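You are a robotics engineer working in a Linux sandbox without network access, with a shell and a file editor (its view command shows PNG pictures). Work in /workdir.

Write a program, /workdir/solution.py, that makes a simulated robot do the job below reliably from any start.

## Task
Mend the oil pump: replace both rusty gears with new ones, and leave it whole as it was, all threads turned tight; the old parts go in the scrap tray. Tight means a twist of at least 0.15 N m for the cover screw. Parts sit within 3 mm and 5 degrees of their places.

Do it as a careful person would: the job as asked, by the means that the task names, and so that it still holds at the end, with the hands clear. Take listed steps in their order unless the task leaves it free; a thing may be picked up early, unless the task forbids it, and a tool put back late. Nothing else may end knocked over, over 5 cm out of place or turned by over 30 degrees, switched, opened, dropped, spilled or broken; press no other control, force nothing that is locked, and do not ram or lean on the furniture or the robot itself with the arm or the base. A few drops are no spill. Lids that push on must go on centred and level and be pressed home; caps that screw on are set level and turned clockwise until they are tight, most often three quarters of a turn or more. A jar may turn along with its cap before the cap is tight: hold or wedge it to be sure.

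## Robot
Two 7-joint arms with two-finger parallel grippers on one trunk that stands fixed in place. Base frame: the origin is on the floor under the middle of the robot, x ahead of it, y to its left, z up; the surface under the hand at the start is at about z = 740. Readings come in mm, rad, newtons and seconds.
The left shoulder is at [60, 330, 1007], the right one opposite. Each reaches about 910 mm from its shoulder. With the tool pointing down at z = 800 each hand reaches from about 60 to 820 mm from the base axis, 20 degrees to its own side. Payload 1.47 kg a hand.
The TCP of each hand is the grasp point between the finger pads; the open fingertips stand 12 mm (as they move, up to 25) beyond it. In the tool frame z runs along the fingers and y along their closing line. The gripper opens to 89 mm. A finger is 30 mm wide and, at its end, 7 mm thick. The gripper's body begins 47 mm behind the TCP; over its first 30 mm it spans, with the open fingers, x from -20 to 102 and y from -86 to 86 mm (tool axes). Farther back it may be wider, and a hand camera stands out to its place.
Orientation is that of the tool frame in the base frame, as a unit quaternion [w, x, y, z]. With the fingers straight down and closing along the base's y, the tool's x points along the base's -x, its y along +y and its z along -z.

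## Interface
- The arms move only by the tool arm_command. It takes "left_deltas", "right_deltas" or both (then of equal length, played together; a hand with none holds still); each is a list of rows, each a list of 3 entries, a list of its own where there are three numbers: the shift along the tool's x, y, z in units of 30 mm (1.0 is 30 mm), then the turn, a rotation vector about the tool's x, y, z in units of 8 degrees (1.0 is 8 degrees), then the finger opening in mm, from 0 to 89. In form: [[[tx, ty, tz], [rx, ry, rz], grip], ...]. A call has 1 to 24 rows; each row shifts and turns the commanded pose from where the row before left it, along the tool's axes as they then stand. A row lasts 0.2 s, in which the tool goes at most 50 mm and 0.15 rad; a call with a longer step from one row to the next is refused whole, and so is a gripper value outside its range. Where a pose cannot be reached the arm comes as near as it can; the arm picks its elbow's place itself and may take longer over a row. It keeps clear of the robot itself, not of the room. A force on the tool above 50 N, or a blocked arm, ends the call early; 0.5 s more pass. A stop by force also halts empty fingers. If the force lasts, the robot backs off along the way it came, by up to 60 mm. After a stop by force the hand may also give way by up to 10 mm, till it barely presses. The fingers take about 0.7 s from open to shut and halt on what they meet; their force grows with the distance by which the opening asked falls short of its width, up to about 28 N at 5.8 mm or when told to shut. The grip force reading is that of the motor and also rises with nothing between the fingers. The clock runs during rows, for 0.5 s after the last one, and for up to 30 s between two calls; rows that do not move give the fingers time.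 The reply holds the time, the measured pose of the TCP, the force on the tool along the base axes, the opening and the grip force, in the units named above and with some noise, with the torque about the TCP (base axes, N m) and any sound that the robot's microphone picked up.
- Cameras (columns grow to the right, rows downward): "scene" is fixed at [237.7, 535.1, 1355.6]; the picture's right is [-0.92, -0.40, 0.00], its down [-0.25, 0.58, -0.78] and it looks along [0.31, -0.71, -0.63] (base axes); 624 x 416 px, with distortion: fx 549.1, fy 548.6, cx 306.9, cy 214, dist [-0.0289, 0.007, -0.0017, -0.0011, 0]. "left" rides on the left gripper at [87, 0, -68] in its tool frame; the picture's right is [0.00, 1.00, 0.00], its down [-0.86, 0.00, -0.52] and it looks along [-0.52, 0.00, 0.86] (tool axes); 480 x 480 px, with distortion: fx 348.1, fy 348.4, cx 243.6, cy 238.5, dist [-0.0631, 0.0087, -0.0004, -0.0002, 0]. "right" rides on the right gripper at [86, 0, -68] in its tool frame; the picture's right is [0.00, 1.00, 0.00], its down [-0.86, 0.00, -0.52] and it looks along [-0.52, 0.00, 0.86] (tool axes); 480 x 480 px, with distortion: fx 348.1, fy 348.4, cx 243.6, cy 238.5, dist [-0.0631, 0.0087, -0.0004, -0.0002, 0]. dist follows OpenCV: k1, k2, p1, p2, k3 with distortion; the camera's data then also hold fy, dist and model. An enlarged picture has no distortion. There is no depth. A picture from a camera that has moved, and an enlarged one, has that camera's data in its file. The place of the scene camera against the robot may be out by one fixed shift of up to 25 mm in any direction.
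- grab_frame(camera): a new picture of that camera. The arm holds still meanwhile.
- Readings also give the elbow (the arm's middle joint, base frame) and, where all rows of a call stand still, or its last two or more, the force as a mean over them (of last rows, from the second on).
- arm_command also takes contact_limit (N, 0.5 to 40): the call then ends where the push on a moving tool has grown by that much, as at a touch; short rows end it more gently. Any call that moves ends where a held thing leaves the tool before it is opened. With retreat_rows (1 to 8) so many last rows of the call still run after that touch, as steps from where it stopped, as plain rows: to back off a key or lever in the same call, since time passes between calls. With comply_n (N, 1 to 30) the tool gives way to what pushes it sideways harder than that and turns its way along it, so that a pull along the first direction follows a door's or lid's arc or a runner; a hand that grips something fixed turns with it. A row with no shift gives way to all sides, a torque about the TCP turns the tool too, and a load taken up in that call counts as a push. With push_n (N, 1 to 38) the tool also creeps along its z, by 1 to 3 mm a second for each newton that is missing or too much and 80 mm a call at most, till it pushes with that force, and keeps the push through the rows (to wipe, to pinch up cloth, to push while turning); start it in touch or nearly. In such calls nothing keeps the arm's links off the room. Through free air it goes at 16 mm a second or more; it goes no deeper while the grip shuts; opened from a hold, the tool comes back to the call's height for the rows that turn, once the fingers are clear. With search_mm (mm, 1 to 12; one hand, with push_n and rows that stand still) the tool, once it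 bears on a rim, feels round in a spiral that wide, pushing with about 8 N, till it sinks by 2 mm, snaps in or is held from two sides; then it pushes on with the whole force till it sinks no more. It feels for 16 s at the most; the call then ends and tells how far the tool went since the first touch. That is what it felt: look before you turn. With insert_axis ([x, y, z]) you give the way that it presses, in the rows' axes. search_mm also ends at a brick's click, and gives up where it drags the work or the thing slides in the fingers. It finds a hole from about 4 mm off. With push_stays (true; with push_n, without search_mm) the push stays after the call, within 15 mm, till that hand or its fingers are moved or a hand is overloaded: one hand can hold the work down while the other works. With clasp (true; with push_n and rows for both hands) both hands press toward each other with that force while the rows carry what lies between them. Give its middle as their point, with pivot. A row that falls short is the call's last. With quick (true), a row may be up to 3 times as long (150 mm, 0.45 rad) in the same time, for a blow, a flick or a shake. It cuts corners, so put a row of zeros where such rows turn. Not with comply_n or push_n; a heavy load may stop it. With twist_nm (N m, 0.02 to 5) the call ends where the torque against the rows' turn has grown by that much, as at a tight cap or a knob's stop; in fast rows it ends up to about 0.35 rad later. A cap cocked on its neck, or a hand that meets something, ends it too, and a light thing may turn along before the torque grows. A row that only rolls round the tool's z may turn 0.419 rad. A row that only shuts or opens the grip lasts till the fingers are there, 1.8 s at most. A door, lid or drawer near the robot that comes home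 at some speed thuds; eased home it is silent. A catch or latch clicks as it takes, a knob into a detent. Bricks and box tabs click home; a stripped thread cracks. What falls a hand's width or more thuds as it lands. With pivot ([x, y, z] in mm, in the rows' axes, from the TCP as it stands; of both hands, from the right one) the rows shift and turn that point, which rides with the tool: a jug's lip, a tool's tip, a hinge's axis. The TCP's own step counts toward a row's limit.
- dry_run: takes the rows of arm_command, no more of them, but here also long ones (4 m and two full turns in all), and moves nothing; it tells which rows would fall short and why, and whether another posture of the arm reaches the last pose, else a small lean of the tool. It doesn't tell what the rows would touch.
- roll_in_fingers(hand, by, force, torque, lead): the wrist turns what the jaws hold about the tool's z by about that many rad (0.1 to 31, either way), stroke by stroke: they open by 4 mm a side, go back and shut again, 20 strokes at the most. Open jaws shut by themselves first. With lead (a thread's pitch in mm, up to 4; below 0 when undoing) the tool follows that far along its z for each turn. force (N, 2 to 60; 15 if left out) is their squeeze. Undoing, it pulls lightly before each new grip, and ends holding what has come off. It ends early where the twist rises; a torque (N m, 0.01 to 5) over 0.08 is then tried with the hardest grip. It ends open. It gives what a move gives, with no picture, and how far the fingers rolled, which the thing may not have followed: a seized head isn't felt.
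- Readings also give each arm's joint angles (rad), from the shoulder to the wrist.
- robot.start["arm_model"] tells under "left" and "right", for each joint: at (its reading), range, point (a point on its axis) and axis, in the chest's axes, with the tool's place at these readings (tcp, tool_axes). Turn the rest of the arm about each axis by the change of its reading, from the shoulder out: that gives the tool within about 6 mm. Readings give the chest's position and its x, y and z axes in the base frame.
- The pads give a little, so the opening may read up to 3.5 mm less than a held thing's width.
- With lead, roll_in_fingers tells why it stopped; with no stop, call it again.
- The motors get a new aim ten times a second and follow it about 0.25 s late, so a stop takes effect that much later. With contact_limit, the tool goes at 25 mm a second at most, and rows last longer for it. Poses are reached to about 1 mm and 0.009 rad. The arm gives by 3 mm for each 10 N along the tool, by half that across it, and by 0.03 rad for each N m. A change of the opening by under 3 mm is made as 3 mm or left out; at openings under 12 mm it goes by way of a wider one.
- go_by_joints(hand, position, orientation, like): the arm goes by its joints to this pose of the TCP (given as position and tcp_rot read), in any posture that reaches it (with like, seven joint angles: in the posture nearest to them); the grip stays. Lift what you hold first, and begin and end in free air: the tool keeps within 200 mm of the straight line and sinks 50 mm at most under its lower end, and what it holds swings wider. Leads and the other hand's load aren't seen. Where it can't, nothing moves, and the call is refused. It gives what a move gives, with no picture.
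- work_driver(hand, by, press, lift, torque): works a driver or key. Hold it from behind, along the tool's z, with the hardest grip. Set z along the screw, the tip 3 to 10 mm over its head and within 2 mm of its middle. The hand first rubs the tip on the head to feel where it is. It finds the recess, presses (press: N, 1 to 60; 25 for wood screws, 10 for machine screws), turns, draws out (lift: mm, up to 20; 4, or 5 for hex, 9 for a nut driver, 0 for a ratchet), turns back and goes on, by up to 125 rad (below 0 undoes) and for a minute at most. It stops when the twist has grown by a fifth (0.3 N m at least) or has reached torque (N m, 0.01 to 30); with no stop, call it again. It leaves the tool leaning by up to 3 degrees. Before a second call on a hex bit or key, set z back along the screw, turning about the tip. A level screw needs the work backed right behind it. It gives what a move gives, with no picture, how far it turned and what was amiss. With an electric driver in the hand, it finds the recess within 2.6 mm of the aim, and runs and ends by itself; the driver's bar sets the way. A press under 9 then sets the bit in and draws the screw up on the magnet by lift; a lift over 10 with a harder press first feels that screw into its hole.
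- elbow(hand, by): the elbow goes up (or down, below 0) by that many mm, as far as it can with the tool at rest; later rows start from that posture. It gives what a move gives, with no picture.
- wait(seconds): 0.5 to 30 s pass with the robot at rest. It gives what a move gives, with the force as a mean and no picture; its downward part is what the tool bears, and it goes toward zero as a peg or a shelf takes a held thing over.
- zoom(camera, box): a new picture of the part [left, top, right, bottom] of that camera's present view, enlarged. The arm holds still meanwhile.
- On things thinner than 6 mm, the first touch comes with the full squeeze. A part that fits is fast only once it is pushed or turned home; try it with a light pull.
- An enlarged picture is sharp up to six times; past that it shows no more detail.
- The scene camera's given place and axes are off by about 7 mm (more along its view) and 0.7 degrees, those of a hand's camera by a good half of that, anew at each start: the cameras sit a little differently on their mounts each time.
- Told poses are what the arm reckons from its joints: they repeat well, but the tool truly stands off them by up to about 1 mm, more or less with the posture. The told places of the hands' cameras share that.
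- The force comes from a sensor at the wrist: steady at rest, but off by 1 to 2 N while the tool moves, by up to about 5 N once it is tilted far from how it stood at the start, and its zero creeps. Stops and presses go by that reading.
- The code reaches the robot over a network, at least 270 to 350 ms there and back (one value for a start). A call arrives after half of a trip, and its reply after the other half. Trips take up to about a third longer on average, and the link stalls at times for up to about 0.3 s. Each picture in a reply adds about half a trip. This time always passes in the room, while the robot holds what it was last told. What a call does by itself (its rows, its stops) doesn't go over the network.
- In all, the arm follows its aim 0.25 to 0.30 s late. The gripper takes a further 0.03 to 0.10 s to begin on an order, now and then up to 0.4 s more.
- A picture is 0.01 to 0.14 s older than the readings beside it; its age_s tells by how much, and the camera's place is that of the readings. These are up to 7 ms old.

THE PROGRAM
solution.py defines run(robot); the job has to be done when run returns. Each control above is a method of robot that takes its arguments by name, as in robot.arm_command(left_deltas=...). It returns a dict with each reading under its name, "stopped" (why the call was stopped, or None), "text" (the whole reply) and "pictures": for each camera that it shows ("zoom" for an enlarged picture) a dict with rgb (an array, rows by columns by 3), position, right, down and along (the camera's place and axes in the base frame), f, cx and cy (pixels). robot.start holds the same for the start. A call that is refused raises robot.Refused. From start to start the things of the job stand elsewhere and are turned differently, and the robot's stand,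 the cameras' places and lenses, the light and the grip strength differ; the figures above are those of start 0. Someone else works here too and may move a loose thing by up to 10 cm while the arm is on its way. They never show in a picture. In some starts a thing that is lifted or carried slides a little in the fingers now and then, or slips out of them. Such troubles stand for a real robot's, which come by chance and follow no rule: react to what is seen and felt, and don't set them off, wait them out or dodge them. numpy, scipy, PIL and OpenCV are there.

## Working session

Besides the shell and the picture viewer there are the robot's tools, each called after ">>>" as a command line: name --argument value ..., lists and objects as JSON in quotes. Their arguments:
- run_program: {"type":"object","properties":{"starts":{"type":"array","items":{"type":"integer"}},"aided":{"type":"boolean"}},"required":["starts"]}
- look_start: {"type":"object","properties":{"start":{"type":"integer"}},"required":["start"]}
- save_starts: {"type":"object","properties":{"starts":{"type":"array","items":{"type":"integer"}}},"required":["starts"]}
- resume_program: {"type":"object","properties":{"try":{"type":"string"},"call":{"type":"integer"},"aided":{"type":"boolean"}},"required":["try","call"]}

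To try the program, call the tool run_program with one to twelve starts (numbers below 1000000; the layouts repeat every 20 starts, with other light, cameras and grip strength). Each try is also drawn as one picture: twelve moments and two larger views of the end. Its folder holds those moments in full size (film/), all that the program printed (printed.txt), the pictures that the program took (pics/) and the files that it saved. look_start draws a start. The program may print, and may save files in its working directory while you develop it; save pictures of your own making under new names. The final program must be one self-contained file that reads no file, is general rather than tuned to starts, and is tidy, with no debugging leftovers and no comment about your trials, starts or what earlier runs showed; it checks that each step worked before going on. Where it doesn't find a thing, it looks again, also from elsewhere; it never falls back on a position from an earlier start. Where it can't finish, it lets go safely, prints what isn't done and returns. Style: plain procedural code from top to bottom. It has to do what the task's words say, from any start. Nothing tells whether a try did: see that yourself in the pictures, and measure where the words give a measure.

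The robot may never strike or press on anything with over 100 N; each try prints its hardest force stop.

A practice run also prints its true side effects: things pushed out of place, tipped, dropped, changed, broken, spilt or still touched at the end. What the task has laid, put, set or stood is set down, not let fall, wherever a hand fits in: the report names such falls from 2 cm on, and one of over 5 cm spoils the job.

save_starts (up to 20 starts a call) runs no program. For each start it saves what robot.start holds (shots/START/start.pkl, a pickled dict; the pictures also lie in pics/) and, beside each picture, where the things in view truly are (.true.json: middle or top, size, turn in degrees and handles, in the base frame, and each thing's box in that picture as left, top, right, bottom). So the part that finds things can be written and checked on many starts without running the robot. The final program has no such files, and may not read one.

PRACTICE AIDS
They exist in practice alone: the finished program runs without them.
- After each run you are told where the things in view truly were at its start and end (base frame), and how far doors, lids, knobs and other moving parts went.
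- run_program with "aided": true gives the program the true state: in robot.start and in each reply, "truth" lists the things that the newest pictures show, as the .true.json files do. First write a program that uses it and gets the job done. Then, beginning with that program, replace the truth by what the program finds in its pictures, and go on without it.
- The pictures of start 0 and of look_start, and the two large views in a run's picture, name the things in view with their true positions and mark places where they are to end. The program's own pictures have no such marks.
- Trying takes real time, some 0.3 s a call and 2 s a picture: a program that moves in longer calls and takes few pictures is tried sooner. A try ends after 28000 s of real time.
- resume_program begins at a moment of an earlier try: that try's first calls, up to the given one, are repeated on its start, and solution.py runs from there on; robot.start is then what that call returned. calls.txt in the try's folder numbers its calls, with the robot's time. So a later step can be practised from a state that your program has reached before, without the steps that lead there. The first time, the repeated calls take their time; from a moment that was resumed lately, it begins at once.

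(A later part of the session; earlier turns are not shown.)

```bash
cd /workdir && cat src/f_handling.py
```

```text
# ---------------------------------------------------------------- keeping track of things

def pump_point(x, z):
    return placed(things['pump'], [x, 0, z])


def place_pump(pose):
    things['pump'] = pose
    things.update({name: compose(pose, seat) for name, seat in fitted.items()})


def measure_pump(picture):
    """The arm's own errors change with its posture, so the pump is measured anew before each fine move."""
    body = PUMP_COVERED if 'cover' in fitted else PUMP_PLATED if 'plate' in fitted else PUMP_OPEN
    known = at_height(things['pump'][0], TABLE), things['pump'][1]
    share, pose = match(body, [known], [past_load(picture)], 5, 1, (3, 3, 1, 0.3))
    if share < 0.3:
        raise Mishap('the pump does not look as it should')
    place_pump(pose)


def measure_hold(*pictures):
    """Measures how the held thing sits in the fingers; it may have slid, most likely downward."""
    kind, hold, pads = kind_of(state['held']), state['hold'], np.array([0, 0, 15])
    down = turn('y', heading(-pictures[0]['tool'][1][2, ::-2]))

    def slid(numbers):
        rotation = spin(numbers[3:])
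        return pads + down @ numbers[:3] + rotation @ (hold[0] - pads), rotation @ hold[1]

    def arrange(numbers):
        return compose(pictures[0]['tool'], slid(numbers)), pictures

    spreads = (0.4 if kind == 'key' and held_upright() else 2, 0.7, 5, 0.5, 2, 5 if kind == 'gear' else 1)
    near = [(0, 0), (-1.5, 0), (1.5, 0), (0, -3), (0, 3), (0, 6), (0, 9)]
    far = [(x, z) for x in range(-12, 13, 4) for z in (-4, 0, 4, 8, 12, 16)]
    results = []
    for shifts in (near, far):
        results += [fit(BODIES[kind], arrange, spreads, (2.5, 1.5, 0.8, 0.5), np.array([x, 0, z, 0, 0, 0.0])) for x, z in shifts]
        numbers, share = max(results, key=lambda result: result[1] - abs(result[0][0]) / 60 - abs(result[0][2]) / 300)
        if share > (0.6 if held_upright() else 0.7):
            break
    if share > 0.3:
        state['hold'] = slid(numbers)
    return share, numbers  #DEV


def measure_loose(name, picture):
    """Checks that a loose thing still is where it was seen, and measures its place exactly."""
    kind, known = kind_of(name), things[name]
    step, spreads = (0.8, (3, 3, 6, 1.5, 2, 2)) if kind == 'gear' else (1, (3, 3, 3, 1.5))
    share, pose = match(BODIES[kind], [nudged(known, [0, 0, yaw]) for yaw in (0, -4, 4)], [among_things(picture, name)], 7, step, spreads)
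    if share < 0.45:
        state['astray'].add(name)
        raise Mishap(f'the {name} is no longer where it was')
    things[name] = nudged(known, [*(pose[0] - known[0])[:2], spin_of(pose[1] @ known[1].T)[2]])


def go_over(point, height):
    """Yields twice, with the hand over the point and its camera on two different sides."""
    hands = reaching(point) or [max(HANDS, key=lambda hand: arm_state(hand, hand_pose(point, 0))[0])]
    use(state['hand'] if state['hand'] in hands or state['held'] else hands[0])
    hand = state['hand']
    near_end = 1 if arm_state(hand, tool())[1] < 180 else -1
    for roll in (35, 110):
        poses = (within_reach(hand, rolled_pose(hand, at_height(point, z), near_end * roll), 12) for z in np.arange(TABLE + height, 1120, 20))
        travel(next(pose for pose in poses if pose[0][2] > 1090 or room(moving_bulks(pose, 80)) > 8), None if state['held'] else 80)
        yield


def match_key(pictures):
    """Notes the key if it stands in its block."""
    block = things['key block'][0]
    poses = [flat_pose(*block[:2], TABLE + KEY_DEPTH, yaw) for yaw in range(-180, 0, 8)]
    share, pose = match(KEY, poses, pictures, 8, 1.5)
    if share > 0.35:
        things['key'] = at_height(pose[0], TABLE + KEY_DEPTH), pose[1]
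    return share > 0.35


def sits(pose, seat):
    """Whether a part is in its place, both given in the pump's frame."""
    return length(pose[0] - seat[0]) < 2.5 and tilt_of(pose) < 4


def note_place(name, pose):
    """Notes where a thing has come to lie; a part may have dropped into its seat."""
    things[name] = compose(pose, (6 * UP, turn('x', 180))) if name == 'plate' and tilt_of(pose) > 90 else pose
    seat = relative(things['pump'], things[name])
    x, y, z = seat[0]
    in_cavity = kind_of(name) == 'gear' and np.hypot(abs(x) - SEAT_SPAN, y) < 4 and z < GEAR_SEAT + 14 and tilt_of(seat) < 10
    if in_cavity or name in SEATS and sits(seat, SEATS[name]):
        fitted[name] = seat


def inspect(name, point, reach):
    """Looks from two sides for a thing within reach of the point, at rest on the bench or else tumbled anyhow."""
    kind, point = kind_of(name), at_height(point, TABLE + 22)
    radius = reach + (24 if kind == 'gear' else 60)
    pictures = [among_things(look(around(point, radius)), name) for _ in go_over(point, 92 + radius)]
    spots, rises = [point], range(-18, 25, 6) if kind == 'gear' else range(-18, 91, 9)
    if kind == 'gear' and reach > 20:
        spots = [spot for rise in (3, 48) for spot in likely_places(pictures, metal_cue, ground(point + rise * UP, reach, 2), 18, 2)]
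        reach = 20
    results = [(0, None)] + [match_resting(kind, pictures, spot, reach) for spot in spots]
    for spot in spots:
        if max(share for share, _ in results) < 0.6:
            share, pose = match_tumbled(kind, pictures, spot, reach, rises)
            results.append((share - 0.05, pose))
    share, pose = max(results, key=lambda result: result[0])
    if share > 0.45:
        note_place(name, pose)
    return share > 0.45


def outlying(points):
    """How far points lie from the middle of the bench toward its edges, off which a thing might roll."""
    return (abs(points - things['pump'][0])[..., :2] - [120, 200]).clip(0).max(-1)


def look_round_for(name):
    """Searches the bench round the place where a thing was last, each time from elsewhere."""
    in_block = name == 'key' and length(things['key'][0] - things['key block'][0]) < 12
    kind, sought = kind_of(name), 'key block' if in_block else name
    centre = things[name][0] + [*[(0, 0), (0, 160), (0, -160), (-120, 0), (0, 300), (100, 0)][state['searches'] % 6], 0]
    others = [other for other in things if other not in (name, sought) and other not in state['astray']]
    pictures = [apart_from(past_load(look()), others) for _ in go_over(centre, 290)]
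    cue = {'gear': metal_cue, 'plate': BRASS, 'key': RED}.get(kind)
    points = likely_places(pictures, cue, ground(at_height(centre, TABLE + 18), 220, 2), 18, 6) if cue else []
    if not cue or in_block:
        half = 45 if sought == 'key block' else 90
        poses = [flat_pose(*centre[:2], TABLE, yaw_of(things[sought]) + yaw) for yaw in range(-half, half, 5)]
        share, pose = match(BODIES[sought], poses, pictures, 160, 2)
        if share > 0.45 and sought != 'cover':
            things[sought] = at_height(pose[0], TABLE), pose[1]
            if not in_block or match_key(pictures):
                return True
        points += [pose[0]] * (sought == 'cover')
    return any(inspect(name, point, 16 if kind == 'gear' else 50) for point in [point for point in points if outlying(point) < 160][:3])


def seek(name):
    """Finds a thing that was moved or has slipped away; fingers that have caught it anew first put it down."""
    if not state['held'] and state['opening'] == 0 and reading('width') > 3:
        move((at_height(tool()[0], TABLE + 30), tool()[1]), 5, contact_limit=3)
        set_opening(state['release'])
    kind, last, searches = kind_of(name), things[name], state['searches']
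    bulks = [(BULKS[kind], last)]
    awkward = lowest(bulks) > TABLE + KEY_DEPTH + 1 or name != 'key' and room(bulks, [name]) < 10
    place = [last[0] if awkward else None, things['pump'][0], things['tray'][0], last[0]][searches % 4]
    if not (kind in TUMBLES and place is not None and inspect(name, place, 80) or look_round_for(name)):
        state['searches'] += 1
        raise Mishap(f'the {name} is not to be seen')
    state['astray'].discard(name)
    state['searches'] = 0


# ---------------------------------------------------------------- taking and putting

def upright_grips(name):
    """The grips by which a thing can be fitted, as groups of (opening, width, tool poses), best group first."""
    kind, pose = kind_of(name), things[name]
    if tilt_of(pose) > (40 if kind in SEATS else 12):
        return []
    if kind == 'gear':
        yaws = yaw_of(things['pump']) + np.array([0, 180]) if name in fitted else range(0, 360, 15)
        return [(28, 12, [hand_pose(placed(pose, [0, 0, 36]), yaw) for yaw in yaws])]
    if kind == 'key':
        return [(40, 16, [compose(pose, hand_pose([0, 0, 69.5], half)) for half in (0, 180)])]
    height = 26 if kind == 'cover' else 23.4 + 0.6 * (state['tries'] % 3) if name in fitted else 23
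    return [(opening, 54, [compose(pose, hand_pose([x, 0, height], half)) for x in shifts for half in (0, 180)])
            for opening, shifts in ((70, [0]), (64, [0]), (64, [-14, 14, -24, 24]))]


def pitches_for(hold, tilt, least=-27):
    """The pitches of the tool that bring a thing held like this to that tilt."""
    x, _, z = DOWN @ hold[1][:, 2]
    pitches = {round(wrap(side * tilt - heading([z, x])), 1) for side in SIDES}
    return [pitch for pitch in pitches if least < pitch < 52]


def tips_further(gear, grip, opening):
    """Whether the wrist can tip a gear from this grip to its next rest, with the hand clear of the bench."""
    hold = relative(grip, gear)
    for pitch in pitches_for(hold, max([rest for rest in RESTS['gear'] if rest < tilt_of(gear) - 15], default=0)):
        pose = hand_pose([0, 0, 0], 0, pitch)
        if lowest([(hand_bulk(opening), pose)]) - lowest([(GEAR, compose(pose, hold))]) > abs(pitch) / 10 - 0.5:
            return True
    return False


def stands_key(key, grip):
    """Whether the wrist can bring the key upright from this grip."""
    return bool(pitches_for(relative(grip, key), 0, -48))


def other_grips(name):
    """Groups of grips by which a thing can be moved: the first two bring it nearer upright, later ones are for cramped places."""
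    kind, pose = kind_of(name), things[name]
    tilt, axis = tilt_of(pose), pose[1][:, 2]
    across = (0, 180) if 15 < tilt < 165 else range(0, 360, 20)

    def grips(opening, width, height, shifts, yaws=across, rolls=(0,), depth=7, wanted=lambda grip: True):
        point = placed(pose, [0, 0, height])
        rotations = [spin(roll * axis) @ hand_pose(point, heading(axis) + yaw, pitch)[1]
                     for roll in rolls for yaw in yaws for pitch in range(-24, 49, 8)]
        poses = [(point + rotation @ [shift, 0, depth - fingertip(width)], rotation) for rotation in rotations for shift in shifts]
        return opening, width, list(filter(wanted, poses))

    def past_teeth(grip):
        return gap((hand_bulk(12), grip), (TEETH, pose)) > 1

    if kind == 'gear':
        yield grips(56, 35, -2.5, [0], wanted=lambda grip: tips_further(pose, grip, 56))
        yield grips(46, 35, -2.5, (0, -6, 6), wanted=lambda grip: tips_further(pose, grip, 46))
        yield grips(46, 35, -2.5, (0, -6, 6, -11, 11))
        for height in (19, -20):
            yield grips(24, 12, height, (0, -5, 5, -10, 10), wanted=past_teeth)
        if abs(tilt - 90) < 15:
            yield grips(60, 49, 0, (0, -5, 5, -9, 9), yaws=(-90, 90))
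            yield grips(46, 35, -2.5, (0, -6, 6), depth=4)
        if 15 < tilt < 165:
            yield grips(46, 35, -2.5, (0, -8, 8), rolls=(-15, 15, -30, 30, -45, 45))
            for height in (19, -20):
                yield grips(24, 12, height, (0, -10, 10), rolls=(-15, 15, -30, 30, -45, 45, -65, 65), wanted=past_teeth)
    elif kind == 'key':
        level = abs(pose[1][2, 0]) < 0.1 and 15 < tilt < 165
        for depth in (7, 4):
            yield grips(80, 64, 75.4, (10, 11.5), depth=depth, wanted=lambda grip: level and stands_key(pose, grip))
        yield grips(80, 64, 75.4, (0, -8, 8), depth=5, wanted=lambda grip: level)
        for height in (45, 30, 15):
            yield grips(22, 6, height, (0, -10, 10), depth=4, rolls=(0, -20, 20))
    else:
        middle = 3 if kind == 'plate' else 8
        rotations = [turn('z', half) @ turn('y', pitch) @ DOWN for half in (0, 180) for pitch in range(-60, 61, 15)]
        for depth in (8, 4):
            yield 66, 54, [compose(pose, ([x, 0, middle] + rotation[:, 2] * (depth - fingertip(54)), rotation))
                           for rotation in rotations for x in (0, -18, 18) if (pose[1] @ rotation)[2, 2] < -0.75]


def choose_grip(name, hands, groups):
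    """The hand, tool pose, opening and width from the first group that has room, or None."""
    for opening, width, poses in groups:
        choice = easiest(hands, poses, opening, (name, 'pump') if name in fitted else (name,))
        if choice:
            return *choice, opening, width
    return None


def righting_grip(name, hands):
    """A grip from which a lying thing can be brought nearer upright; the key only by a hand that reaches its block."""
    return choose_grip(name, hands if name == 'key' else HANDS, itertools.islice(other_grips(name), 2))


def take(name, choice):
    """Looks again from just above, grips, and lifts while feeling for resistance."""
    if not choice:
        raise Mishap(f'no hand has room to take the {name}')
    hand, grip, opening, width = choice
    use(hand)
    planned = things[name]
    outline = corners_of(BULKS[kind_of(name)], planned)
    hover = max(30, outline[:, 2].max() + 10 - lowest(moving_bulks(grip, opening)))
    travel(raised(grip, hover), opening)
    if name in fitted:
        measure_pump(look(around(pump_point(0, HOUSING_TOP), 60)))
    else:
        measure_loose(name, look(outline))
    grip = compose(things[name], relative(planned, grip))
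    if length((grip[0] - tool()[0])[:2]) > 1.5:
        move(raised(grip, hover))
        come_to_rest()
    trouble = 'the fingers met something on the way down'
    if not move(grip, 5, contact_limit=4) or tool()[0][2] < grip[0][2] + 2.5:
        set_opening(0)
        trouble = f"the fingers shut to {reading('width'):.0f} mm" if abs(reading('width') - width) > 5 else lift(name, opening)
    if trouble:
        set_opening(opening)
        move(raised(tool(), hover))
        if name not in fitted:
            state['astray'].add(name)
            state['failed'].append(grip)
        raise Mishap(f'could not take the {name}: {trouble}')


def lift(name, opening):
    """Raises the gripped thing; one that resists is left where it is, and the reason is given."""
    grip, pose, seat = tool(), things.pop(name), fitted.pop(name, None)
    shift, rotation = relative(grip, pose)
    state.update(held=name, hold=(shift * [1, abs(shift[1]) > 3, 1], rotation), width=reading('width'), release=opening)
    if move(raised(grip, 36), contact_limit=10):
        move(grip, 3, contact_limit=4)
        state['held'], things[name] = None, pose
        fitted.update({name: seat} if seat else {})
        return 'it did not come up'
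    return None


def drag_clear(name):
    """Presses the shut fingers on a thing that lies too close to something, and draws it toward open bench."""
    kind, pose = kind_of(name), things[name]
    middle, half = {'gear': (-2.5, 17), 'key': (75.4, 8), 'plate': (3, 3), 'cover': (16, 15)}[kind]
    top = placed(pose, [0, 0, middle]) + (half + fingertip(0)) * UP
    shift = max(circle(32, corners=12), key=lambda shift: room([(BULKS[kind], nudged(pose, shift))], [name]))
    choice = easiest(HANDS, [hand_pose(top, yaw) for yaw in range(0, 360, 15)], 0, [name])
    if not choice or lowest([(BODIES[kind], pose)]) > TABLE + 35:
        raise Mishap(f'no hand has room to take the {name}')
    use(choice[0])
    travel(raised(choice[1], 25), 0)
    state['astray'].add(name)
    if move(raised(choice[1], -8), 4, contact_limit=5):
        play(rows_through(line(*stances(nudged(tool(), shift)), 4)), push_n=10)
    move(raised(tool(), 40))
    things[name] = nudged(pose, shift)
    seek(name)


def holding_at(pose):
    """The tool pose that puts the held thing at this pose."""
    return compose(pose, inverse(state['hold']))


def let_go():
    name, state['held'] = state['held'], None
    things[name] = compose(tool(), state['hold'])
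    set_opening(state['release'])


def standing_at(point, rotation):
    """The pose with this rotation of the tool in which the held thing rests on the point."""
    thing = point, rotation @ state['hold'][1]
    return holding_at(raised(thing, point[2] - corners_of(BODIES[kind_of(state['held'])], thing)[:, 2].min()))


def rest_on(goal):
    """Lowers the held thing until it is felt to stand, and only then lets go."""
    move(raised(goal, 9))
    touched = move(raised(goal, -6), 2.5, contact_limit=3)
    if not touched or tool()[0][2] > goal[0][2] + 7:
        move(raised(goal, 40))
        state['failed'].append(goal)
        raise Mishap(f"the {state['held']} did not come to rest at the height of its place")
    let_go()


def free_spots(hands):
    """A choice of bare places round the pump that the hand in use and one of these can reach."""
    spots = things['pump'][0] + box(range(-176, 100, 14), range(-238, 250, 14), [3])
    spots = np.array([spot for spot in spots if reaching(spot, hands) and reaching(spot, [state['hand']])])
    space = np.min([distances(BULKS[kind_of(name)], pose, spots) for name, pose in things.items()], axis=0)
    stretch = np.min([np.linalg.norm((spots - SHOULDERS[hand])[:, :2], axis=1) for hand in hands], axis=0)
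    score = space.clip(0, 100) - 0.2 * (stretch - 600).clip(0) - 0.08 * np.linalg.norm(spots - tool()[0], axis=1)
    chosen = []
    for spot in spots[np.argsort(-score)[:150]]:
        if all(length(spot - other) > 25 for other in chosen):
            chosen.append(spot)
    return [at_height(spot, TABLE) for spot in chosen[:24]]


def handy(pose, hands):
    """Whether the held thing, resting at this pose, could be taken upright by one of these hands or be tipped further."""
    name, state['held'] = state['held'], None
    things[name] = pose
    groups = upright_grips(name)
    choice = choose_grip(name, hands, groups) if groups else righting_grip(name, hands)
    state['held'] = name
    del things[name]
    return choice is not None


def resting_goal(hands):
    """The tool pose for setting the held thing down, a gear as upright as the wrist allows."""
    spots, end_to_end = free_spots(hands), abs(state['hold'][1][1, 2]) > 0.7
    for pitches in [[0]] if end_to_end else [pitches_for(state['hold'], rest) for rest in RESTS[kind_of(state['held'])]]:
        goals = [standing_at(spot, hand_pose(spot, yaw, pitch)[1]) for spot in spots for yaw in range(0, 360, 30) for pitch in pitches]
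        scored = [(ease(state['hand'], raised(goal, 1), state['release']), goal) for goal in goals]
        scored = [(outlying(goal[0]) / 8 - score, goal) for score, goal in scored if score is not None]
        for _, goal in sorted(scored, key=lambda entry: entry[0])[:40]:
            if handy(compose(goal, state['hold']), hands):
                return goal
    raise Mishap(f"there is no room to set the {state['held']} down")


def put_key_in(yaws):
    """Stands the held key in its block at the handiest of these yaws; tells whether the hand can do so."""
    def goal(yaw):
        return holding_at(flat_pose(*things['key block'][0][:2], TABLE + KEY_DEPTH, yaw))

    scores = {yaw: ease(state['hand'], raised(goal(yaw), 10), state['release'], ['key block']) for yaw in yaws}
    yaw = max((yaw for yaw in yaws if scores[yaw] is not None), key=scores.get, default=None)
    if yaw is None:
        return False
    travel(raised(goal(yaw), 50))
    picture = look(np.vstack([corners_of(KEY_BLOCK, things['key block']), corners_of(KEY, compose(tool(), state['hold']))]))
    measure_hold(picture)
    measure_loose('key block', picture)
    press_home(goal(yaw), 7, 4, 5 * held_upright())
    let_go()
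    things['key'] = flat_pose(*things['key block'][0][:2], TABLE + KEY_DEPTH, yaw)
    return True


def set_down(hands):
    """Puts the held thing on a free spot within reach of these hands, or the key in its block."""
    name = state['held']
    if name == 'key' and put_key_in([state['key yaw'] + yaw for yaw in range(0, 360, 180 if held_upright() else 15)]):
        return
    goal = resting_goal(hands)
    spot = at_height(compose(goal, state['hold'])[0], TABLE)
    travel(raised(goal, 30))
    measure_hold(look(corners_of(BODIES[kind_of(name)], compose(tool(), state['hold']))))
    rest_on(standing_at(spot, goal[1]))
    if name in SEATS:
        things[name] = flat_pose(*things[name][0][:2], TABLE, yaw_of(things[name]))
    elif name != 'key' and not inspect(name, spot, 16):
        state['astray'].add(name)
        raise Mishap(f'the {name} did not stay where it was put')


def empty_hand():
    if state['held']:
        set_down([state['hand']])


def stand(name, hands):
    """Regrasps a thing until it rests upright where one of these hands can take it; gives that grip."""
    if state['held'] != name:
        empty_hand()
    for _ in range(7):
        if state['held'] != name:
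            choice = choose_grip(name, hands, upright_grips(name))
            if choice:
                return choice
            choice = choose_grip(name, HANDS, upright_grips(name))
            if name not in fitted:
                choice = choice or righting_grip(name, hands) or choose_grip(name, HANDS, other_grips(name))
                if not choice:
                    drag_clear(name)
                    continue
            take(name, choice)
        set_down(hands)
    raise Mishap(f'the {name} will not stand upright')


def held_upright():
    """Whether the hand has its load in the grip by which it can be fitted."""
    width = {'gear': 12, 'key': 16}.get(kind_of(state['held']), 54)
    return bool(state['hold'][1][2, 2] < -0.98 and abs(state['width'] - width) < 5)


def fetch(name, hands):
    """Ends with the thing held upright in one of these hands."""
    if state['held'] != name or state['hand'] not in hands or not held_upright():
        take(name, stand(name, hands))


def roll_rows(degrees, step=24):
    """Rows that turn the tool anticlockwise, seen from above."""
    count = int(np.ceil(abs(degrees) / step))
    return [row(rotation=(0, 0, -degrees / count)) for _ in range(count)]


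def wriggle_rows(depth, twist):
    """Rows that go down while twisting to and fro, which eases a part past its chamfer."""
    down = [row((0, 0, depth / 2))]
    return roll_rows(twist) + roll_rows(-2 * twist) + down + roll_rows(2 * twist) + roll_rows(-twist) + down


def press_home(goal, slack, force, twist):
    """Lowers the tool until it bears; where the held thing has landed on a rim, wriggles it, then tries close by."""
    def lower(target):
        move(raised(target, goal[0][2] - 8 - target[0][2]), 2.5, contact_limit=force)
        return tool()[0][2] < goal[0][2] + slack

    for shift in [(0, 0), *circle(1 + 0.4 * (state['tries'] % 3), corners=6)]:
        target = nudged(raised(goal, tool()[0][2] - goal[0][2] + (4 if any(shift) else -3)), shift)
        move(target)
        if lower(target):
            return
        play([row((0, 0, 2))] + wriggle_rows(1.6, twist) + [row((0, 0, -3))])
        if lower(tool()):
            return
    move(raised(tool(), 30), 10)
    raise Mishap(f"the {state['held']} does not go in")
```

```bash
cd /workdir && cat src/g_job.py; cat dev/wrap.py
```

```text
# ---------------------------------------------------------------- the job

OLD_GEARS = {-1: 'old gear 1', 1: 'old gear 2'}
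NEW_GEARS = ('new gear 1', 'new gear 2')
STROKE, TIGHT = 240, 0.3


def begin(robot):
    start = robot.start
    things.clear()
    fitted.clear()
    state.update(robot=robot, reply=start, at_rest=True, hand='left', opening=89, held=None, width=0, astray=set(), searches=0,
                 corrections={hand: np.zeros(6) for hand in HANDS}, overview=[])
    state['mounts'] = {hand: relative(tool(hand), (start['pictures'][hand]['position'], axes_of(start['pictures'][hand])))
                       for hand in HANDS}
    state['lenses'] = {hand: lens_of(start['pictures'][hand]) for hand in HANDS}
    state['first looks'] = [picture_from(hand, start['pictures'][hand]) for hand in HANDS]


def find_pump():
    pictures = state['first looks']
    if state['tries']:
        use(HANDS[state['tries'] % 2])
        outward = OUTWARD[state['hand']]
        travel(rolled_pose(state['hand'], np.array([330 + 30 * state['tries'], 40 * state['tries'] * outward, 1090]), 30 * outward), 89)
        pictures = [look()]
    share, pose = discover('pump', pictures, (500, 0))
    if share < 0.33:
        raise Mishap('the pump is not to be seen')
    fitted.update(SEATS)
    fitted.update({name: flat_pose(side * SEAT_SPAN, 0, GEAR_SEAT, 0) for side, name in OLD_GEARS.items()})
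    place_pump((at_height(pose[0], TABLE), pose[1]))
    state['worker'] = max(HANDS, key=lambda hand: arm_state(hand, hand_pose(pose[0], 0))[0])
    if not state['tries']:
        state.update(hand=state['worker'], opening=89)


def calibrate(worker):
    """Measures how a hand's camera really sits, from views of the pump with the wrist rolled differently."""
    hand = state['worker'] if worker else next(hand for hand in HANDS if hand != state['worker'])
    use(hand)
    state['corrections'][hand] = np.zeros(6)
    middle, pictures = pump_point(0, 50), []
    for back, height, roll, half in ((40, 240, 50, 95), (0, 165, 290, 110), (0, 165, 170, 110), (0, 165, 50, 110)):
        pose = rolled_pose(hand, at_height(middle, TABLE + height + 12 * state['tries']) - [back, 0, 0], roll * OUTWARD[hand])
        travel(within_reach(hand, pose, 18), 89)
        pictures.append(look(around(middle, half)))
    share, correction, pose = camera_error(PUMP_SHUT, things['pump'], pictures)
    if share < 0.5:
        raise Mishap(f'the views of the pump by the {hand} camera do not agree')
    state['corrections'][hand] = correction
    place_pump(pose)
    view_bench()


def view_bench():
    """Two pictures from high up of the side of the bench that lies before the hand in use."""
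    hand = state['hand']
    aside = (130 if hand == 'left' else -200) * (1, 0.3, 1.6)[state['tries'] // 2 % 3]
    for back in (0, 150):
        pose = rolled_pose(hand, at_height(things['pump'][0] + [-back, aside, 0], TABLE + 350), 25 * OUTWARD[hand])
        travel(within_reach(hand, pose, 25), 89)
        state['overview'].append(look())


def find_things():
    if state['tries']:
        use(HANDS[state['tries'] % 2])
        view_bench()
    for name in ('tray', 'gear block', 'key block', 'leaflet'):
        if name not in things:
            pictures = [apart_from(picture, things) for picture in state['overview']]
            share, pose = discover(name, pictures, things['pump'][0] - [120, 0, 0])
            if share > 0.42:
                things[name] = at_height(pose[0], TABLE), pose[1]
    if 'key block' in things and 'key' not in things:
        match_key(showing(state['overview'], things['key block'][0] + 85 * UP))
    needed = ('tray', 'key') + ('gear block', 'leaflet') * (state['tries'] < 2)
    missing = [name for name in needed if name not in things]
    if missing:
        raise Mishap(f"the {' and the '.join(missing)} cannot be seen")
    state['key yaw'] = yaw_of(things['key'])


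def find_new_gear(name):
    if state['tries']:
        use(HANDS[state['tries'] % 2])
        view_bench()
    pictures = [apart_from(picture, things, 4) for picture in state['overview'][-4:]]
    grid = ground(things['pump'][0] + [-40, -60, 22], 260 + 25 * state['tries'], 2)
    for point in likely_places(pictures, metal_cue, grid, 18, 3):
        if inspect(name, point, 16):
            return
    raise Mishap(f'the {name} is not to be seen')


def stand_new_gear(name):
    stand(name, [state['worker']])


def socket_turn(top, picture):
    """The direction of the corners of a screw's socket, from the dark and light round its far rim."""
    ring = np.c_[circle(3.1, corners=120), np.full(120, -0.6)]
    shade = np.log(sample(picture['image'], to_pixels(picture, top + ring[:, None]))[:, 0].mean(1) + 0.02)
    away = at_height(top - picture['camera'][0], 0)
    weights = (ring @ away / length(away) + 1).clip(0)
    darkness = ndimage.uniform_filter1d(shade, 20, mode='wrap') - shade
    return np.degrees(np.angle(weights * darkness @ (ring[:, 0] + 1j * ring[:, 1]) ** 6)) / 6


def sight_screw(side, roll):
    """Measures the key and a screw from just above; gives how far the screw is out and the tool's pose with the key in it."""
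    if state['held'] == 'key' and (length(state['hold'][0][:2]) > 2.5 or not 60 < state['hold'][0][2] < 82):
        stow_key()
    fetch('key', [state['worker']])
    home = pump_point(side * SCREW_SPAN, HEAD_TOP)
    rotation = rolled_pose(state['hand'], home, roll)[1]
    travel((home + 29 * UP - rotation @ state['hold'][0], rotation))
    whole = look(np.vstack([around(home, 35), corners_of(KEY, compose(tool(), state['hold']))]))
    close = look(around(home + 14 * UP, 20))
    measure_hold(whole, close)
    measure_pump(whole)
    home = pump_point(side * SCREW_SPAN, HEAD_TOP)
    share, head = max((settle(HEAD, flat_pose(*home + rise * UP, 0), [past_load(close)], (1.5, 1, 0.6, 0.4), (0.15, 0.15, 1, 5))
                       for rise in range(0, 15, 2)), key=lambda result: result[0])
    if share < 0.5:
        raise Mishap('the head of the screw is not to be seen')
    rotation = turn('z', wrap(socket_turn(head[0], close) - heading(rotation @ state['hold'][1][:, 0]), 60)) @ rotation
    return head[0][2] - home[2], (head[0] - SOCKET_DEPTH * UP - rotation @ state['hold'][0], rotation)


def twist_felt():
    """The torque with which the screw resists a clockwise turn."""
    return float(reading('wrist_torque')[2]) - state['torque zero']


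def set_key_in(goal):
    """Aims a little toward the shoulder, since the arm gives outward when it presses."""
    state['torque zero'] = float(reading('wrist_torque')[2])
    inward = SHOULDERS[state['hand']][:2] - goal[0][:2]
    press_home(nudged(goal, 0.3 * inward / length(inward)), 1.8, 8, 8)
    state['seat'] = tool()[0][2]


def unwind():
    """Turns the tool until the key is slack in the socket."""
    for _ in range(8):
        if abs(twist_felt()) > 0.06:
            play(roll_rows(1.5 * np.sign(twist_felt()) + 22 * twist_felt()))


def next_bite(stroke):
    """After a stroke, draws the key out, turns it back and sets it in again; tells whether it went to the due depth."""
    unwind()
    shortfall = 0.3 * (4 - reading('ft_force')[2])
    play([row((0, 0, -10)), row()] + roll_rows(-stroke) + [row(), row(), row((0, 0, 4)), row((0, 0, 3.6 + shortfall))]
         + wriggle_rows(2.4, 10))
    state['seat'] += PITCH * stroke / 360
    return tool()[0][2] < state['seat'] + 1.5


def draw_key_out():
    """A key that sticks in the socket is worked loose, not torn out."""
    height = tool()[0][2] + 15
    for _ in range(8):
        unwind()
        if not move(raised(tool(), height - tool()[0][2]), contact_limit=12):
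            return
        if reading('ft_force')[2] < -5:
            play([row((0, 0, 2))] + roll_rows(6) + roll_rows(-6))
    raise Mishap('the key sticks in the screw')


def undo_screw(side):
    """Turns a screw out and leaves it standing in the cover.

    A screw that has only just caught in its thread will not turn back, so the last stroke begins with a short turn inward."""
    turned_through = False
    for _ in range(10):
        rise, goal = sight_screw(side, 75)
        if turned_through and rise > THREAD_LENGTH - 1.3:
            return
        set_key_in(goal)
        degrees = 60 * round((THREAD_LENGTH - rise) / PITCH * 6 - 1)
        strokes = [min(STROKE, degrees - done) for done in range(0, degrees, STROKE)]
        turned_through = (all(not play(roll_rows(stroke), twist_nm=0.5) and next_bite(stroke) for stroke in strokes)
                          and not play(roll_rows(-30) + [row()]) and not play(roll_rows(30 + STROKE), twist_nm=0.5))
        draw_key_out()
    raise Mishap('the screw does not come out')


def snug():
    """Turns on in small steps; tells whether the twist got high enough before the wrist's end."""
    for _ in range(30):
        if twist_felt() < TIGHT and arm_state(state['hand'], tool())[1] > 15:
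            play(roll_rows(-3 - 20 * (TIGHT - twist_felt())))
    return twist_felt() >= TIGHT


def tighten_screw(side):
    """Runs a screw in until its twist is well above the least asked, and sees that its head is down."""
    tight = False
    for _ in range(8):
        rise, goal = sight_screw(side, 300)
        if tight and rise > 2:
            undo_screw(side)
            raise Mishap('the screw binds before it is home')
        if tight:
            return
        set_key_in(goal)
        for _ in range(13):
            if play(roll_rows(-STROKE, 12), twist_nm=0.12) or twist_felt() > 0.12:
                tight = snug()
                break
            if not next_bite(-STROKE):
                break
        draw_key_out()
    raise Mishap('the screw does not go down')


def take_key():
    fetch('key', [state['worker']])


def stow_key():
    take_key()
    if not put_key_in([state['key yaw'], state['key yaw'] + 180]):
        raise Mishap('there is no room to put the key back')


def lay_aside(name):
    fetch(name, [state['worker']])
    set_down([state['worker']])


def take_cover_off():
    if state['tries'] in (2, 4) and 'cover' in fitted:
        for side in SIDES:
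            undo_screw(side)
    lay_aside('cover')


def seated_gear(picture, side):
    """The share of edges met, and the pose in the pump's frame, of the gear in one of the seats."""
    poses = [compose(things['pump'], flat_pose(side * SEAT_SPAN, 0, GEAR_SEAT, yaw)) for yaw in range(0, 36, 4)]
    share, pose = match(GEAR_SEATED, poses, [picture], 1, 0.5, (0.5, 0.5, 5, 3))
    return share, relative(things['pump'], pose)


def note_old_gears():
    """Looks how the old gears mesh, so that the new ones can be set the same way."""
    yaw = yaw_of(things['pump'])
    travel(easiest([state['hand']], [hand_pose(pump_point(0, 130), yaw + half) for half in (0, 180)], 40)[1], 40)
    picture = look(around(pump_point(0, HOUSING_TOP), 55))
    measure_pump(picture)
    share, pose = seated_gear(picture, -1)
    if share < 0.3:
        raise Mishap('the old gears are not to be seen')
    state['mesh'] = yaw_of(pose)


def scrap(name):
    if name in things and (abs(local(things['tray'], things[name][0])) < [56, 51, 40]).all():
        return
    fetch(name, reaching(things['tray'][0]) or HANDS)

    def goal():
        spots = [placed(things['tray'], [x, y, 4]) for x, y in mirrored((25, 18))]
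        poses = [standing_at(spot, hand_pose(spot, yaw)[1]) for spot in spots for yaw in range(0, 360, 30)]
        choice = easiest([state['hand']], poses, state['release'], ['tray'])
        if not choice:
            raise Mishap('there is no room in the tray')
        return choice[1]

    planned, tray = goal(), things['tray']
    travel(raised(planned, 45))
    picture = look()
    measure_hold(picture)
    measure_loose('tray', picture)
    spot = placed(things['tray'], at_height(local(tray, compose(planned, state['hold'])[0]), 4))
    rest_on(standing_at(spot, planned[1]))


def put_in(name, seats, hover):
    """Sets the held part into the pump at the handiest of these seats and checks that it sits."""
    def goal(seat):
        return holding_at(compose(things['pump'], seat))

    roll = arm_state(state['hand'], tool())[1]
    seat = min(seats, key=lambda seat: abs(wrap(yaw_of(goal(seat)) - yaw_of(things['pump']), 180))
               + abs(arm_state(state['hand'], goal(seat))[1] - roll) / 100)
    travel(raised(goal(seat), hover))
    picture = look(around(pump_point(0, HOUSING_TOP + 15), 62))
    measure_hold(picture)
    measure_pump(picture)
    press_home(goal(seat), 3.5, 8, 8 if kind_of(name) == 'gear' else 2)
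    let_go()
    fitted[name] = seat
    move(raised(tool(), 45), 20)
    picture = look(around(pump_point(0, HOUSING_TOP + 10), 58))
    measure_pump(picture)
    body = GEAR_SEATED if kind_of(name) == 'gear' else BODIES[name]
    share, pose = settle(body, things[name], [picture], (4, 2.5, 1.5, 0.8, 0.5), (0.7, 0.7, 5, 3, 1, 1))
    if share < 0.3 or not sits(relative(things['pump'], pose), seat):
        del fitted[name]
        state['astray'].add(name)
        raise Mishap(f'the {name} does not sit as it should')
    fitted[name] = relative(things['pump'], pose)


def fit_gear(name):
    """The second gear is set with its teeth in the gaps of the first."""
    others = [fitted[other] for other in NEW_GEARS if other != name and other in fitted]
    side = -np.sign(others[0][0][0]) if others else -1
    phase = 18 - yaw_of(others[0]) if others else state['mesh']
    seats = [flat_pose(side * SEAT_SPAN, 0, GEAR_SEAT, phase + 36 * tooth) for tooth in range(10)]
    if name not in fitted or not sits(fitted[name], flat_pose(np.sign(fitted[name][0][0]) * SEAT_SPAN, 0, GEAR_SEAT, 0)):
        fetch(name, reaching(pump_point(side * SEAT_SPAN, 0)))
        put_in(name, seats, 42)


def fit_lid(name):
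    if name not in fitted:
        fetch(name, [state['worker']])
        put_in(name, [SEATS[name]], 30)


def attempt(step, *arguments):
    """Runs a step until it has worked; before each try it finds whatever has gone astray."""
    state['failed'] = []
    for tries in range(9):
        state['tries'] = tries
        try:
            for name in sorted(state['astray']):
                seek(name)
            step(*arguments)
            return True
        except (Mishap, state['robot'].Refused) as mishap:
            print(f'Setback: {mishap}.')
    return False


def clear_hands():
    empty_hand()
    park()


def run(robot):
    begin(robot)
    steps = [('find the pump', find_pump),
             ("check the helping hand's camera", calibrate, False),
             ("check the working hand's camera", calibrate, True),
             ('find the tray and the key', find_things)]
    for name in NEW_GEARS:
        steps += [(f'find {name}', find_new_gear, name)]
    for name in NEW_GEARS:
        steps += [(f'stand {name} upright', stand_new_gear, name)]
    steps += [('take the key', take_key),
              ('undo the first screw', undo_screw, -1),
              ('undo the second screw', undo_screw, 1),
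              ('put the key back', stow_key),
              ('take the cover off', take_cover_off),
              ('take the wear plate off', lay_aside, 'plate'),
              ('look at the old gears', note_old_gears),
              ('put the first old gear in the tray', scrap, OLD_GEARS[-1]),
              ('put the second old gear in the tray', scrap, OLD_GEARS[1]),
              ('fit the first new gear', fit_gear, NEW_GEARS[0]),
              ('fit the second new gear', fit_gear, NEW_GEARS[1]),
              ('fit the wear plate', fit_lid, 'plate'),
              ('fit the cover', fit_lid, 'cover'),
              ('take the key again', take_key),
              ('tighten the first screw', tighten_screw, -1),
              ('tighten the second screw', tighten_screw, 1),
              ('put the key away', stow_key)]
    undone, stuck = [], False
    for title, step, *arguments in steps:
        if stuck or not attempt(step, *arguments):
            undone.append(title)
            only_scrap_lost = step is scrap and state['astray'] == set(arguments)
            stuck = stuck or not only_scrap_lost
            state['astray'].clear()
    attempt(clear_hands)
    print('Not done: ' + '; '.join(undone) + '.' if undone else 'The pump is mended.')


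# ================================================================ DEV WRAPPER (not part of the final program)
import pickle as _pk, time as _tm, os as _os, traceback as _tb, base64 as _b64, zlib as _zl
np.set_printoptions(suppress=True, linewidth=220, precision=1)
_D = dict(n=0, pics=0, step=0, t0=_tm.time(), truth=None)
RESUME = None
STOP_AFTER = None
INJECT = 0
SEED = 0
NEAR = 0.7
#CONFIG


import builtins as _bi
def _log(*a):
    with open('log.txt', 'a') as f: _bi.print('%6.1f #%d' % (state['reply']['time_s'], _D['n']), *a, file=f)


def print(*a):
    _bi.print(*a)
    with open('log.txt', 'a') as f: _bi.print(*a, file=f)


def _ps(p):
    return '%s yaw %.1f tilt %.1f' % (np.round(p[0], 1).tolist(), yaw_of(p), tilt_of(p))


def _tr(names):
    return [(t['name'], t['centre'], t['yaw'], t['tilt']) for t in _D['truth'] or [] if 'centre' in t and any(n in t['name'] for n in names)]


_call = call
def call(control, **a):
    r = _call(control, **a)
    _D['n'] += 1
    if r.get('truth'): _D['truth'] = r['truth']
    if control in ('arm_command', 'wait', 'elbow'):
        h = state['hand']; rows = a.get(h + '_deltas', [])
        lim = {k: v for k, v in a.items() if not k.endswith('deltas')}
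        extra = [l for l in r['text'].split('\n') if not l.startswith(('left_', 'right_', 'chest', 'time_s', 'stopped')) and 'joints allow' not in l]
        with open('moves.txt', 'a') as f:
            f.write('%6.1f #%d %s %s rows %d %s p %s roll %.1f lean %.1f F %s T %s w %.1f gf %.0f j %s bend %.0f | %s | %s\n' % (
                r['time_s'], _D['n'], h, control[:4], len(rows), lim or '', r[h + '_position'], arm_state(h, tool())[1], 180 - tilt_of(tool()),
                r[h + '_ft_force'], r[h + '_wrist_torque'], r[h + '_width'], r[h + '_gripper_force'], np.degrees(r[h + '_joint angles']).round().astype(int).tolist(), wrist_bend(h, tool()), (r['stopped'] or '')[:110], ' '.join(extra)[:200]))
        if any('sound' in l or 'heard' in l for l in extra): _log('   SOUND', ' '.join(extra)[:200])
        if r['stopped'] and 'as much as was asked' not in r['stopped']: _log('   STOP', r['stopped'][:200])
    return r


def _overlay(p, items):
    im = (p['image'] * 160 * (0.6 + 0.4 * p['open'][..., None])).clip(0, 255).astype(np.uint8)
    im = cv2.resize(im, None, fx=1.5, fy=1.5, interpolation=cv2.INTER_CUBIC)
    for body, pose in items:
        i = seen_edges(body, pose, p['camera'][0])
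        a, b = [(to_pixels(p, placed(pose, body['points'][i] + s * body['steps'][i])) + 0.5) * 1.5 - 0.5 for s in (-0.2, 0.2)]
        for q, r in zip(a, b): cv2.line(im, tuple(int(x) for x in q * 16), tuple(int(x) for x in r * 16), (0, 255, 0), 1, cv2.LINE_AA, 4)
    return im[..., ::-1]


def _dump(tag, body, pose, pictures, share):
    for p in pictures[-2:]:
        cv2.imwrite('f%03d_%s_%02d.jpg' % (p.get('id', 0), tag.replace(' ', ''), share * 100), _overlay(p, [(body, pose)]))


_look = look
def look(points=None):
    p = _look(points)
    _D['pics'] += 1; p['id'] = _D['pics']
    _pk.dump(dict(p, image=(p['image'] * 160).round().astype(np.uint8), open=p['open'].astype(np.uint8), truth=_D['truth'], things=dict(things), fitted=dict(fitted),
                  held=state['held'], hold=state.get('hold')), open('p%03d.pkl' % p['id'], 'wb'))
    return p


def _name(body):
    return next((k for k, v in globals().items() if v is body), '?')


_fit = fit
def fit(body, arrange, spreads, reaches, numbers=None):
    n, s = _fit(body, arrange, spreads, reaches, numbers)
    _D.setdefault('fits', []).append((s, body, *arrange(n), n))
    return n, s


def _spy(name, truths=()):
    f = globals()[name]
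    def g(*a, **k):
        outer = _D.get('fits', []); _D['fits'] = []; t = _tm.time()
        try:
            return f(*a, **k)
        finally:
            fits = _D['fits']; _D['fits'] = outer
            if fits:
                s, body, pose, pics, n = max(fits, key=lambda x: x[0]) if name != 'camera_error' else fits[-1]
                _log('  ', name, a[0] if isinstance(a[0], str) else '', _name(body), 'pic', [p.get('id') for p in pics], 'share %.2f' % s, _ps(pose), 'n', np.round(n, 2).tolist() if name in ('measure_hold', 'camera_error') else '',
                     [(round(tilt_of(x[2])), round(float(x[0]), 2)) for x in fits] if name == 'match_resting' and len(fits) > 1 else '', '%.1fs' % (_tm.time() - t))
                if _D['truth']:
                    near = sorted(_tr(['']), key=lambda t: length(np.array(t[1]) - pose[0]))[:2]
                    _log('        truth', near)
                _dump(_name(body), body, pose, pics, s)
    globals()[name] = g


for _n in ('measure_pump', 'measure_hold', 'measure_loose', 'match_resting', 'match_tumbled', 'match_key', 'discover', 'camera_error', 'seated_gear', 'sight_screw', 'put_in'):
    _spy(_n)


def _trace(name, show):
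    if name not in globals(): return
    f = globals()[name]
    def g(*a, **k):
        r = f(*a, **k)
        _log('  ', name, show(r, *a))
        return r
    globals()[name] = g


_trace('take', lambda r, name, c: '%s by %s opening %d w %.1f lean %.0f hold %s' % (name, c[0], c[2], state['width'], 180 - tilt_of(c[1]), np.round(state['hold'][0], 1)))
_trace('drag_clear', lambda r, n: n)
_trace('note_place', lambda r, n, p: '%s %s fitted %s' % (n, _ps(things[n]), n in fitted))
_trace('rest_on', lambda r, goal: 'at %s dz %.1f lean %.0f' % (np.round(goal[0]), tool()[0][2] - goal[0][2], 180 - tilt_of(goal)))
_trace('next_bite', lambda r, *a: '%s %s F %s T %.2f' % (r, np.round(tool()[0], 1), reading('ft_force'), twist_felt()))
_trace('sight_screw', lambda r, *a: 'rise %.1f roll %.0f hold %s' % (r[0], arm_state(state['hand'], r[1])[1], np.round(state['hold'][0], 1)))
_trace('snug', lambda r: '%s T %.2f roll %.0f w %.1f' % (r, twist_felt(), arm_state(state['hand'], tool())[1], reading('width')))
_unwind = unwind
def unwind():
    t, r, w, n = twist_felt(), arm_state(state['hand'], tool())[1], reading('width'), _D['n']; _unwind()
    if n != _D['n']: _log('   unwind from %.2f roll %.1f w %.1f to %.2f roll %.1f calls %d' % (t, r, w, twist_felt(), arm_state(state['hand'], tool())[1], _D['n'] - n))
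_press_home = press_home
def press_home(goal, *a):
    n = _D['n']
    try: _press_home(goal, *a)
    finally: _log('   press_home', state['held'], 'calls', _D['n'] - n, 'off', np.round(tool()[0] - goal[0], 1), 'tip', np.round(compose(tool(), state['hold'])[0] - compose(goal, state['hold'])[0], 1), 'lean %.1f' % (180 - tilt_of(goal)), 'F', reading('ft_force'))


import sys as _sys
_play = play
def play(rows, **limits):
    if _D.get('armed') and state['held'] and _sys._getframe(1).f_code.co_name == 'travel' and len(rows) > 3:
        rng = _D.setdefault('rng', np.random.default_rng(int(abs(state['reply']['left_position'][0]) * 10) + SEED))
        pose, ds = tool(), []
        for t, w, g in rows:
            ds.append(length((pose[0] - things['pump'][0])[:2])); pose = compose(pose, (np.array(t) * 30, spin(np.array(w) * 8)))
        ks = [k for k, d in enumerate(ds) if d < 75 and k > 0]
        k = rng.choice(ks) if ks and rng.random() < NEAR else rng.integers(1, len(rows))
        k = min(k, 18); _D['armed'] = False
        _log('   INJECT', state['held'], 'row', k, 'of', len(rows), 'd %.0f' % ds[k])
        w = state['width'] + 12
        rows = rows[:k] + [[t, r, float(w)] for t, r, g in (rows + [row(), row()])[k:k + 3]] + [row()] * 3
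    return _play(rows, **limits)


def _save(tag):
    keep = {k: v for k, v in state.items() if k not in ('robot', 'first looks', 'reply') and (k != 'overview' or _D['step'] < 6)}
    _pk.dump((keep, dict(things), dict(fitted), {k: _D[k] for k in ('n', 'pics', 'step')}), open('ck_%s.pkl' % tag, 'wb'))


class _Halt(BaseException): pass


_attempt = attempt
def attempt(step, *a):
    if RESUME and _D['step'] < _D['from']:
        _D['step'] += 1
        return True
    if STOP_AFTER is not None and _D['step'] > STOP_AFTER: raise _Halt()
    _save('%02d' % _D['step'])
    _log('== step', _D['step'], step.__name__, a, 'real %.0f' % (_tm.time() - _D['t0']))
    _D['armed'] = INJECT and _D['step'] > 5 and np.random.default_rng(int(abs(state['robot'].start['left_position'][0]) * 10) + 977 * _D['step'] + SEED).random() < INJECT
    ok = _attempt(step, *a)
    if not ok and HALT_ON_FAIL: raise _Halt()
    _D['step'] += 1
    return ok


_begin = begin
def begin(robot):
    if not RESUME: return _begin(robot)
    keep, th, ft, d = _pk.loads(_zl.decompress(_b64.b64decode(RESUME)))
    state.update(keep, robot=robot, reply=robot.start); things.update(th); fitted.update(ft)
    _D.update(n=d['n'], pics=d['pics'] + 100); _D['from'] = d['step']
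    call('wait', seconds=0.5)
    #PATCH


_run = run
def run(robot):
    try:
        _run(robot)
    except _Halt:
        print('HALT')
    except Exception:
        print(_tb.format_exc())
    _save('end')
    _log('END real %.0f' % (_tm.time() - _D['t0']))
```

```bash
cd /workdir && sed -i 's/\]\*ok)/]*int(ok))/' dev/ins.py && cat dev/stub.py | head -80 && time python3 dev/stub.py 0 1 2>&1 | tail -25
```

```text
# kinematic stub: tests planning and flow on the 20 layouts without pictures
import sys, glob, time, pickle, types
sys.path.insert(0, '/workdir/dev'); from lay import lay
exec(''.join(open(f).read() for f in sorted(glob.glob('/workdir/src/*.py'))))
np.set_printoptions(suppress=True, precision=1)
class Refused(Exception): pass
class Stub:
    Refused = Refused
    def __init__(s, n):
        s.start = pickle.load(open(f'/workdir/shots/{n}/start.pkl', 'rb')); s.t = 0; s.calls = 0; s.minroom = []
        s.pose = {h: (np.array(s.start[h + '_position']), Rotation.from_quat(np.roll(s.start[h + '_tcp_rot'], -1)).as_matrix()) for h in HANDS}
        s.j7 = {h: s.start[h + '_joint angles'][6] for h in HANDS}; s.w = {h: 89 for h in HANDS}; s.obj = 0
    def reply(s, stopped=None):
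        r = dict(time_s=s.t, stopped=stopped, text=''); s.calls += 1; s.t += 0.85
        for h in HANDS:
            r[h + '_position'] = s.pose[h][0].tolist(); r[h + '_tcp_rot'] = np.roll(Rotation.from_matrix(s.pose[h][1]).as_quat(), 1).tolist()
            r[h + '_width'] = s.w[h]; r[h + '_joint angles'] = [0] * 6 + [s.j7[h]]; r[h + '_wrist_torque'] = [0, 0, 0]; r[h + '_ft_force'] = [0, 0, 0]
        return r
    def wait(s, seconds): return s.reply()
    def elbow(s, **k): return s.reply()
    def arm_command(s, left_deltas=None, right_deltas=None, **k):
        h = 'left' if left_deltas else 'right'; rows = left_deltas or right_deltas
        assert 1 <= len(rows) <= 24
        for t, w, g in rows:
            t, w = np.array(t) * 30, np.array(w) * 8
            assert length(t) <= 50, t
            assert length(w) <= (24 if length(t) + length(w[:2]) == 0 else 8.59), w
            r0 = arm_state(h, s.pose[h])[1]
            s.pose[h] = compose(s.pose[h], (t, spin(w))); s.t += max(0.2, length(t) / 25 if 'contact_limit' in k else 0)
            spare, r1 = arm_state(h, s.pose[h]); s.j7[h] += OUTWARD[h] * np.radians(wrap(r1 - r0))
            if spare < 0: print('   !! reach', spare, s.pose[h][0])
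            if abs(s.j7[h]) > 3.4: print('   !! j7', s.j7[h], r1)
            s.w[h] = max(g, s.obj) if g == 0 else g
        return s.reply()
def look(points=None): state['robot'].t += 1.2
measure_pump = measure_hold = measure_loose = lambda *a: None
def resting_gear(point, tilt, yaw): return on_bench(GEAR, (point, turn('z', yaw) @ turn('y', tilt) @ turn('z', 18)))
def inspect(name, point, reach=0):
    [0 for _ in go_over(point, 132)]
    p = things[name]; t = min(RESTS['gear'], key=lambda r: abs(r - tilt_of(p)))
    things[name] = resting_gear(at_height(p[0], TABLE), t, heading(p[1][:, 2])); return True
def seek(name): state['astray'].discard(name); print('   dragged', name)
_take = take
def take(name, choice):
    if choice:
        state['robot'].obj = choice[3]
        if V: print('   take', name, choice[0], 'tilt %.0f' % tilt_of(things[name]), 'open', choice[2], 'lean %.0f' % (180 - tilt_of(choice[1])), 'room %.1f' % room(moving_bulks(choice[1], choice[2]), (name, 'pump') if name in fitted else (name,)), 'spare %.0f' % arm_state(choice[0], choice[1])[0])
    _take(name, choice)
def rest_on(goal):
    move(goal)
    if V: print('   put', state['held'], np.round((goal[0] - things['pump'][0])[:2]), 'lean %.0f' % (180 - tilt_of(goal)), 'room %.1f' % room(moving_bulks(goal, state['release'])), 'tilt %.0f' % tilt_of(compose(goal, state['hold'])))
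    let_go()
def press_home(goal, *a): move(goal)
def settle(body, pose, *a): return 1, pose
def seated_gear(p, side): return 1, flat_pose(0, 0, 0, 0)
def undo_screw(side):
    fetch('key', [state['worker']])
    top = pump_point(side * SCREW_SPAN, 94); rotation = rolled_pose(state['hand'], top, 60)[1]
    travel((top + 18 * UP - rotation @ state['hold'][0], rotation))
    if V: print('   screw spare %.1f' % arm_state(state['hand'], tool())[0])
tighten_screw = undo_screw
def calibrate(worker): use(state['worker'] if worker else next(hand for hand in HANDS if hand != state['worker']))
def discover(name, pics, m): return 1, W[name]
def find_things(): things.update({k: v for k, v in W.items() if 'new' not in k}); state['key yaw'] = yaw_of(things['key'])
def find_new_gear(name): things[name] = W[name]; inspect(name, W[name][0])
V = int(sys.argv[1]); rng = np.random.default_rng(int(sys.argv[2]))
for n in map(int, sys.argv[3:] or range(20)):
    L = lay(n); W = {}; g = 0; rng = np.random.default_rng(100 * int(sys.argv[2]) + n)
    for t in L:
        nm = {'pump cover': 'pump', 'hex key': 'key', 'key block': 'key block', 'gear block': 'gear block', 'scrap tray': 'tray'}.get(t['name'])
        if nm: W[nm] = flat_pose(*t['centre'][:2], TABLE + KEY_DEPTH * (nm == 'key'), t['yaw'])
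        if t['name'] == 'new gear': g += 1; W['new gear %d' % g] = resting_gear(np.array([*t['centre'][:2], TABLE]), min(RESTS['gear'], key=lambda r: abs(r - t['tilt'])), rng.uniform(0, 360))
    W.setdefault('tray', flat_pose(W['pump'][0][0] - 50, W['pump'][0][1] + 190, TABLE, -80))
    W['leaflet'] = flat_pose(W['pump'][0][0] + 178, W['pump'][0][1] - 125, TABLE, 0)
    t0 = time.time(); r = Stub(n); print('layout', n, end=' ' if not V else '\n'); run(r); print('     sim %.0f calls %d cpu %.0f' % (r.t, r.calls, time.time() - t0))
     sim 277 calls 116 cpu 11
layout 8 The pump is mended.
     sim 226 calls 91 cpu 7
layout 9 The pump is mended.
     sim 238 calls 97 cpu 9
layout 10 The pump is mended.
     sim 258 calls 102 cpu 9
layout 11 The pump is mended.
     sim 305 calls 126 cpu 13
layout 12 The pump is mended.
     sim 207 calls 88 cpu 6
layout 13 The pump is mended.
     sim 281 calls 117 cpu 10
layout 14 The pump is mended.
     sim 226 calls 98 cpu 8
layout 15 The pump is mended.
     sim 287 calls 117 cpu 11
layout 16 The pump is mended.
     sim 212 calls 89 cpu 7
layout 17 The pump is mended.
     sim 223 calls 91 cpu 7
layout 18 The pump is mended.
     sim 306 calls 126 cpu 13
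layout 19 The pump is mended.
     sim 232 calls 93 cpu 7
real	3m19.256s
user	3m18.810s
sys	0m0.096s
```

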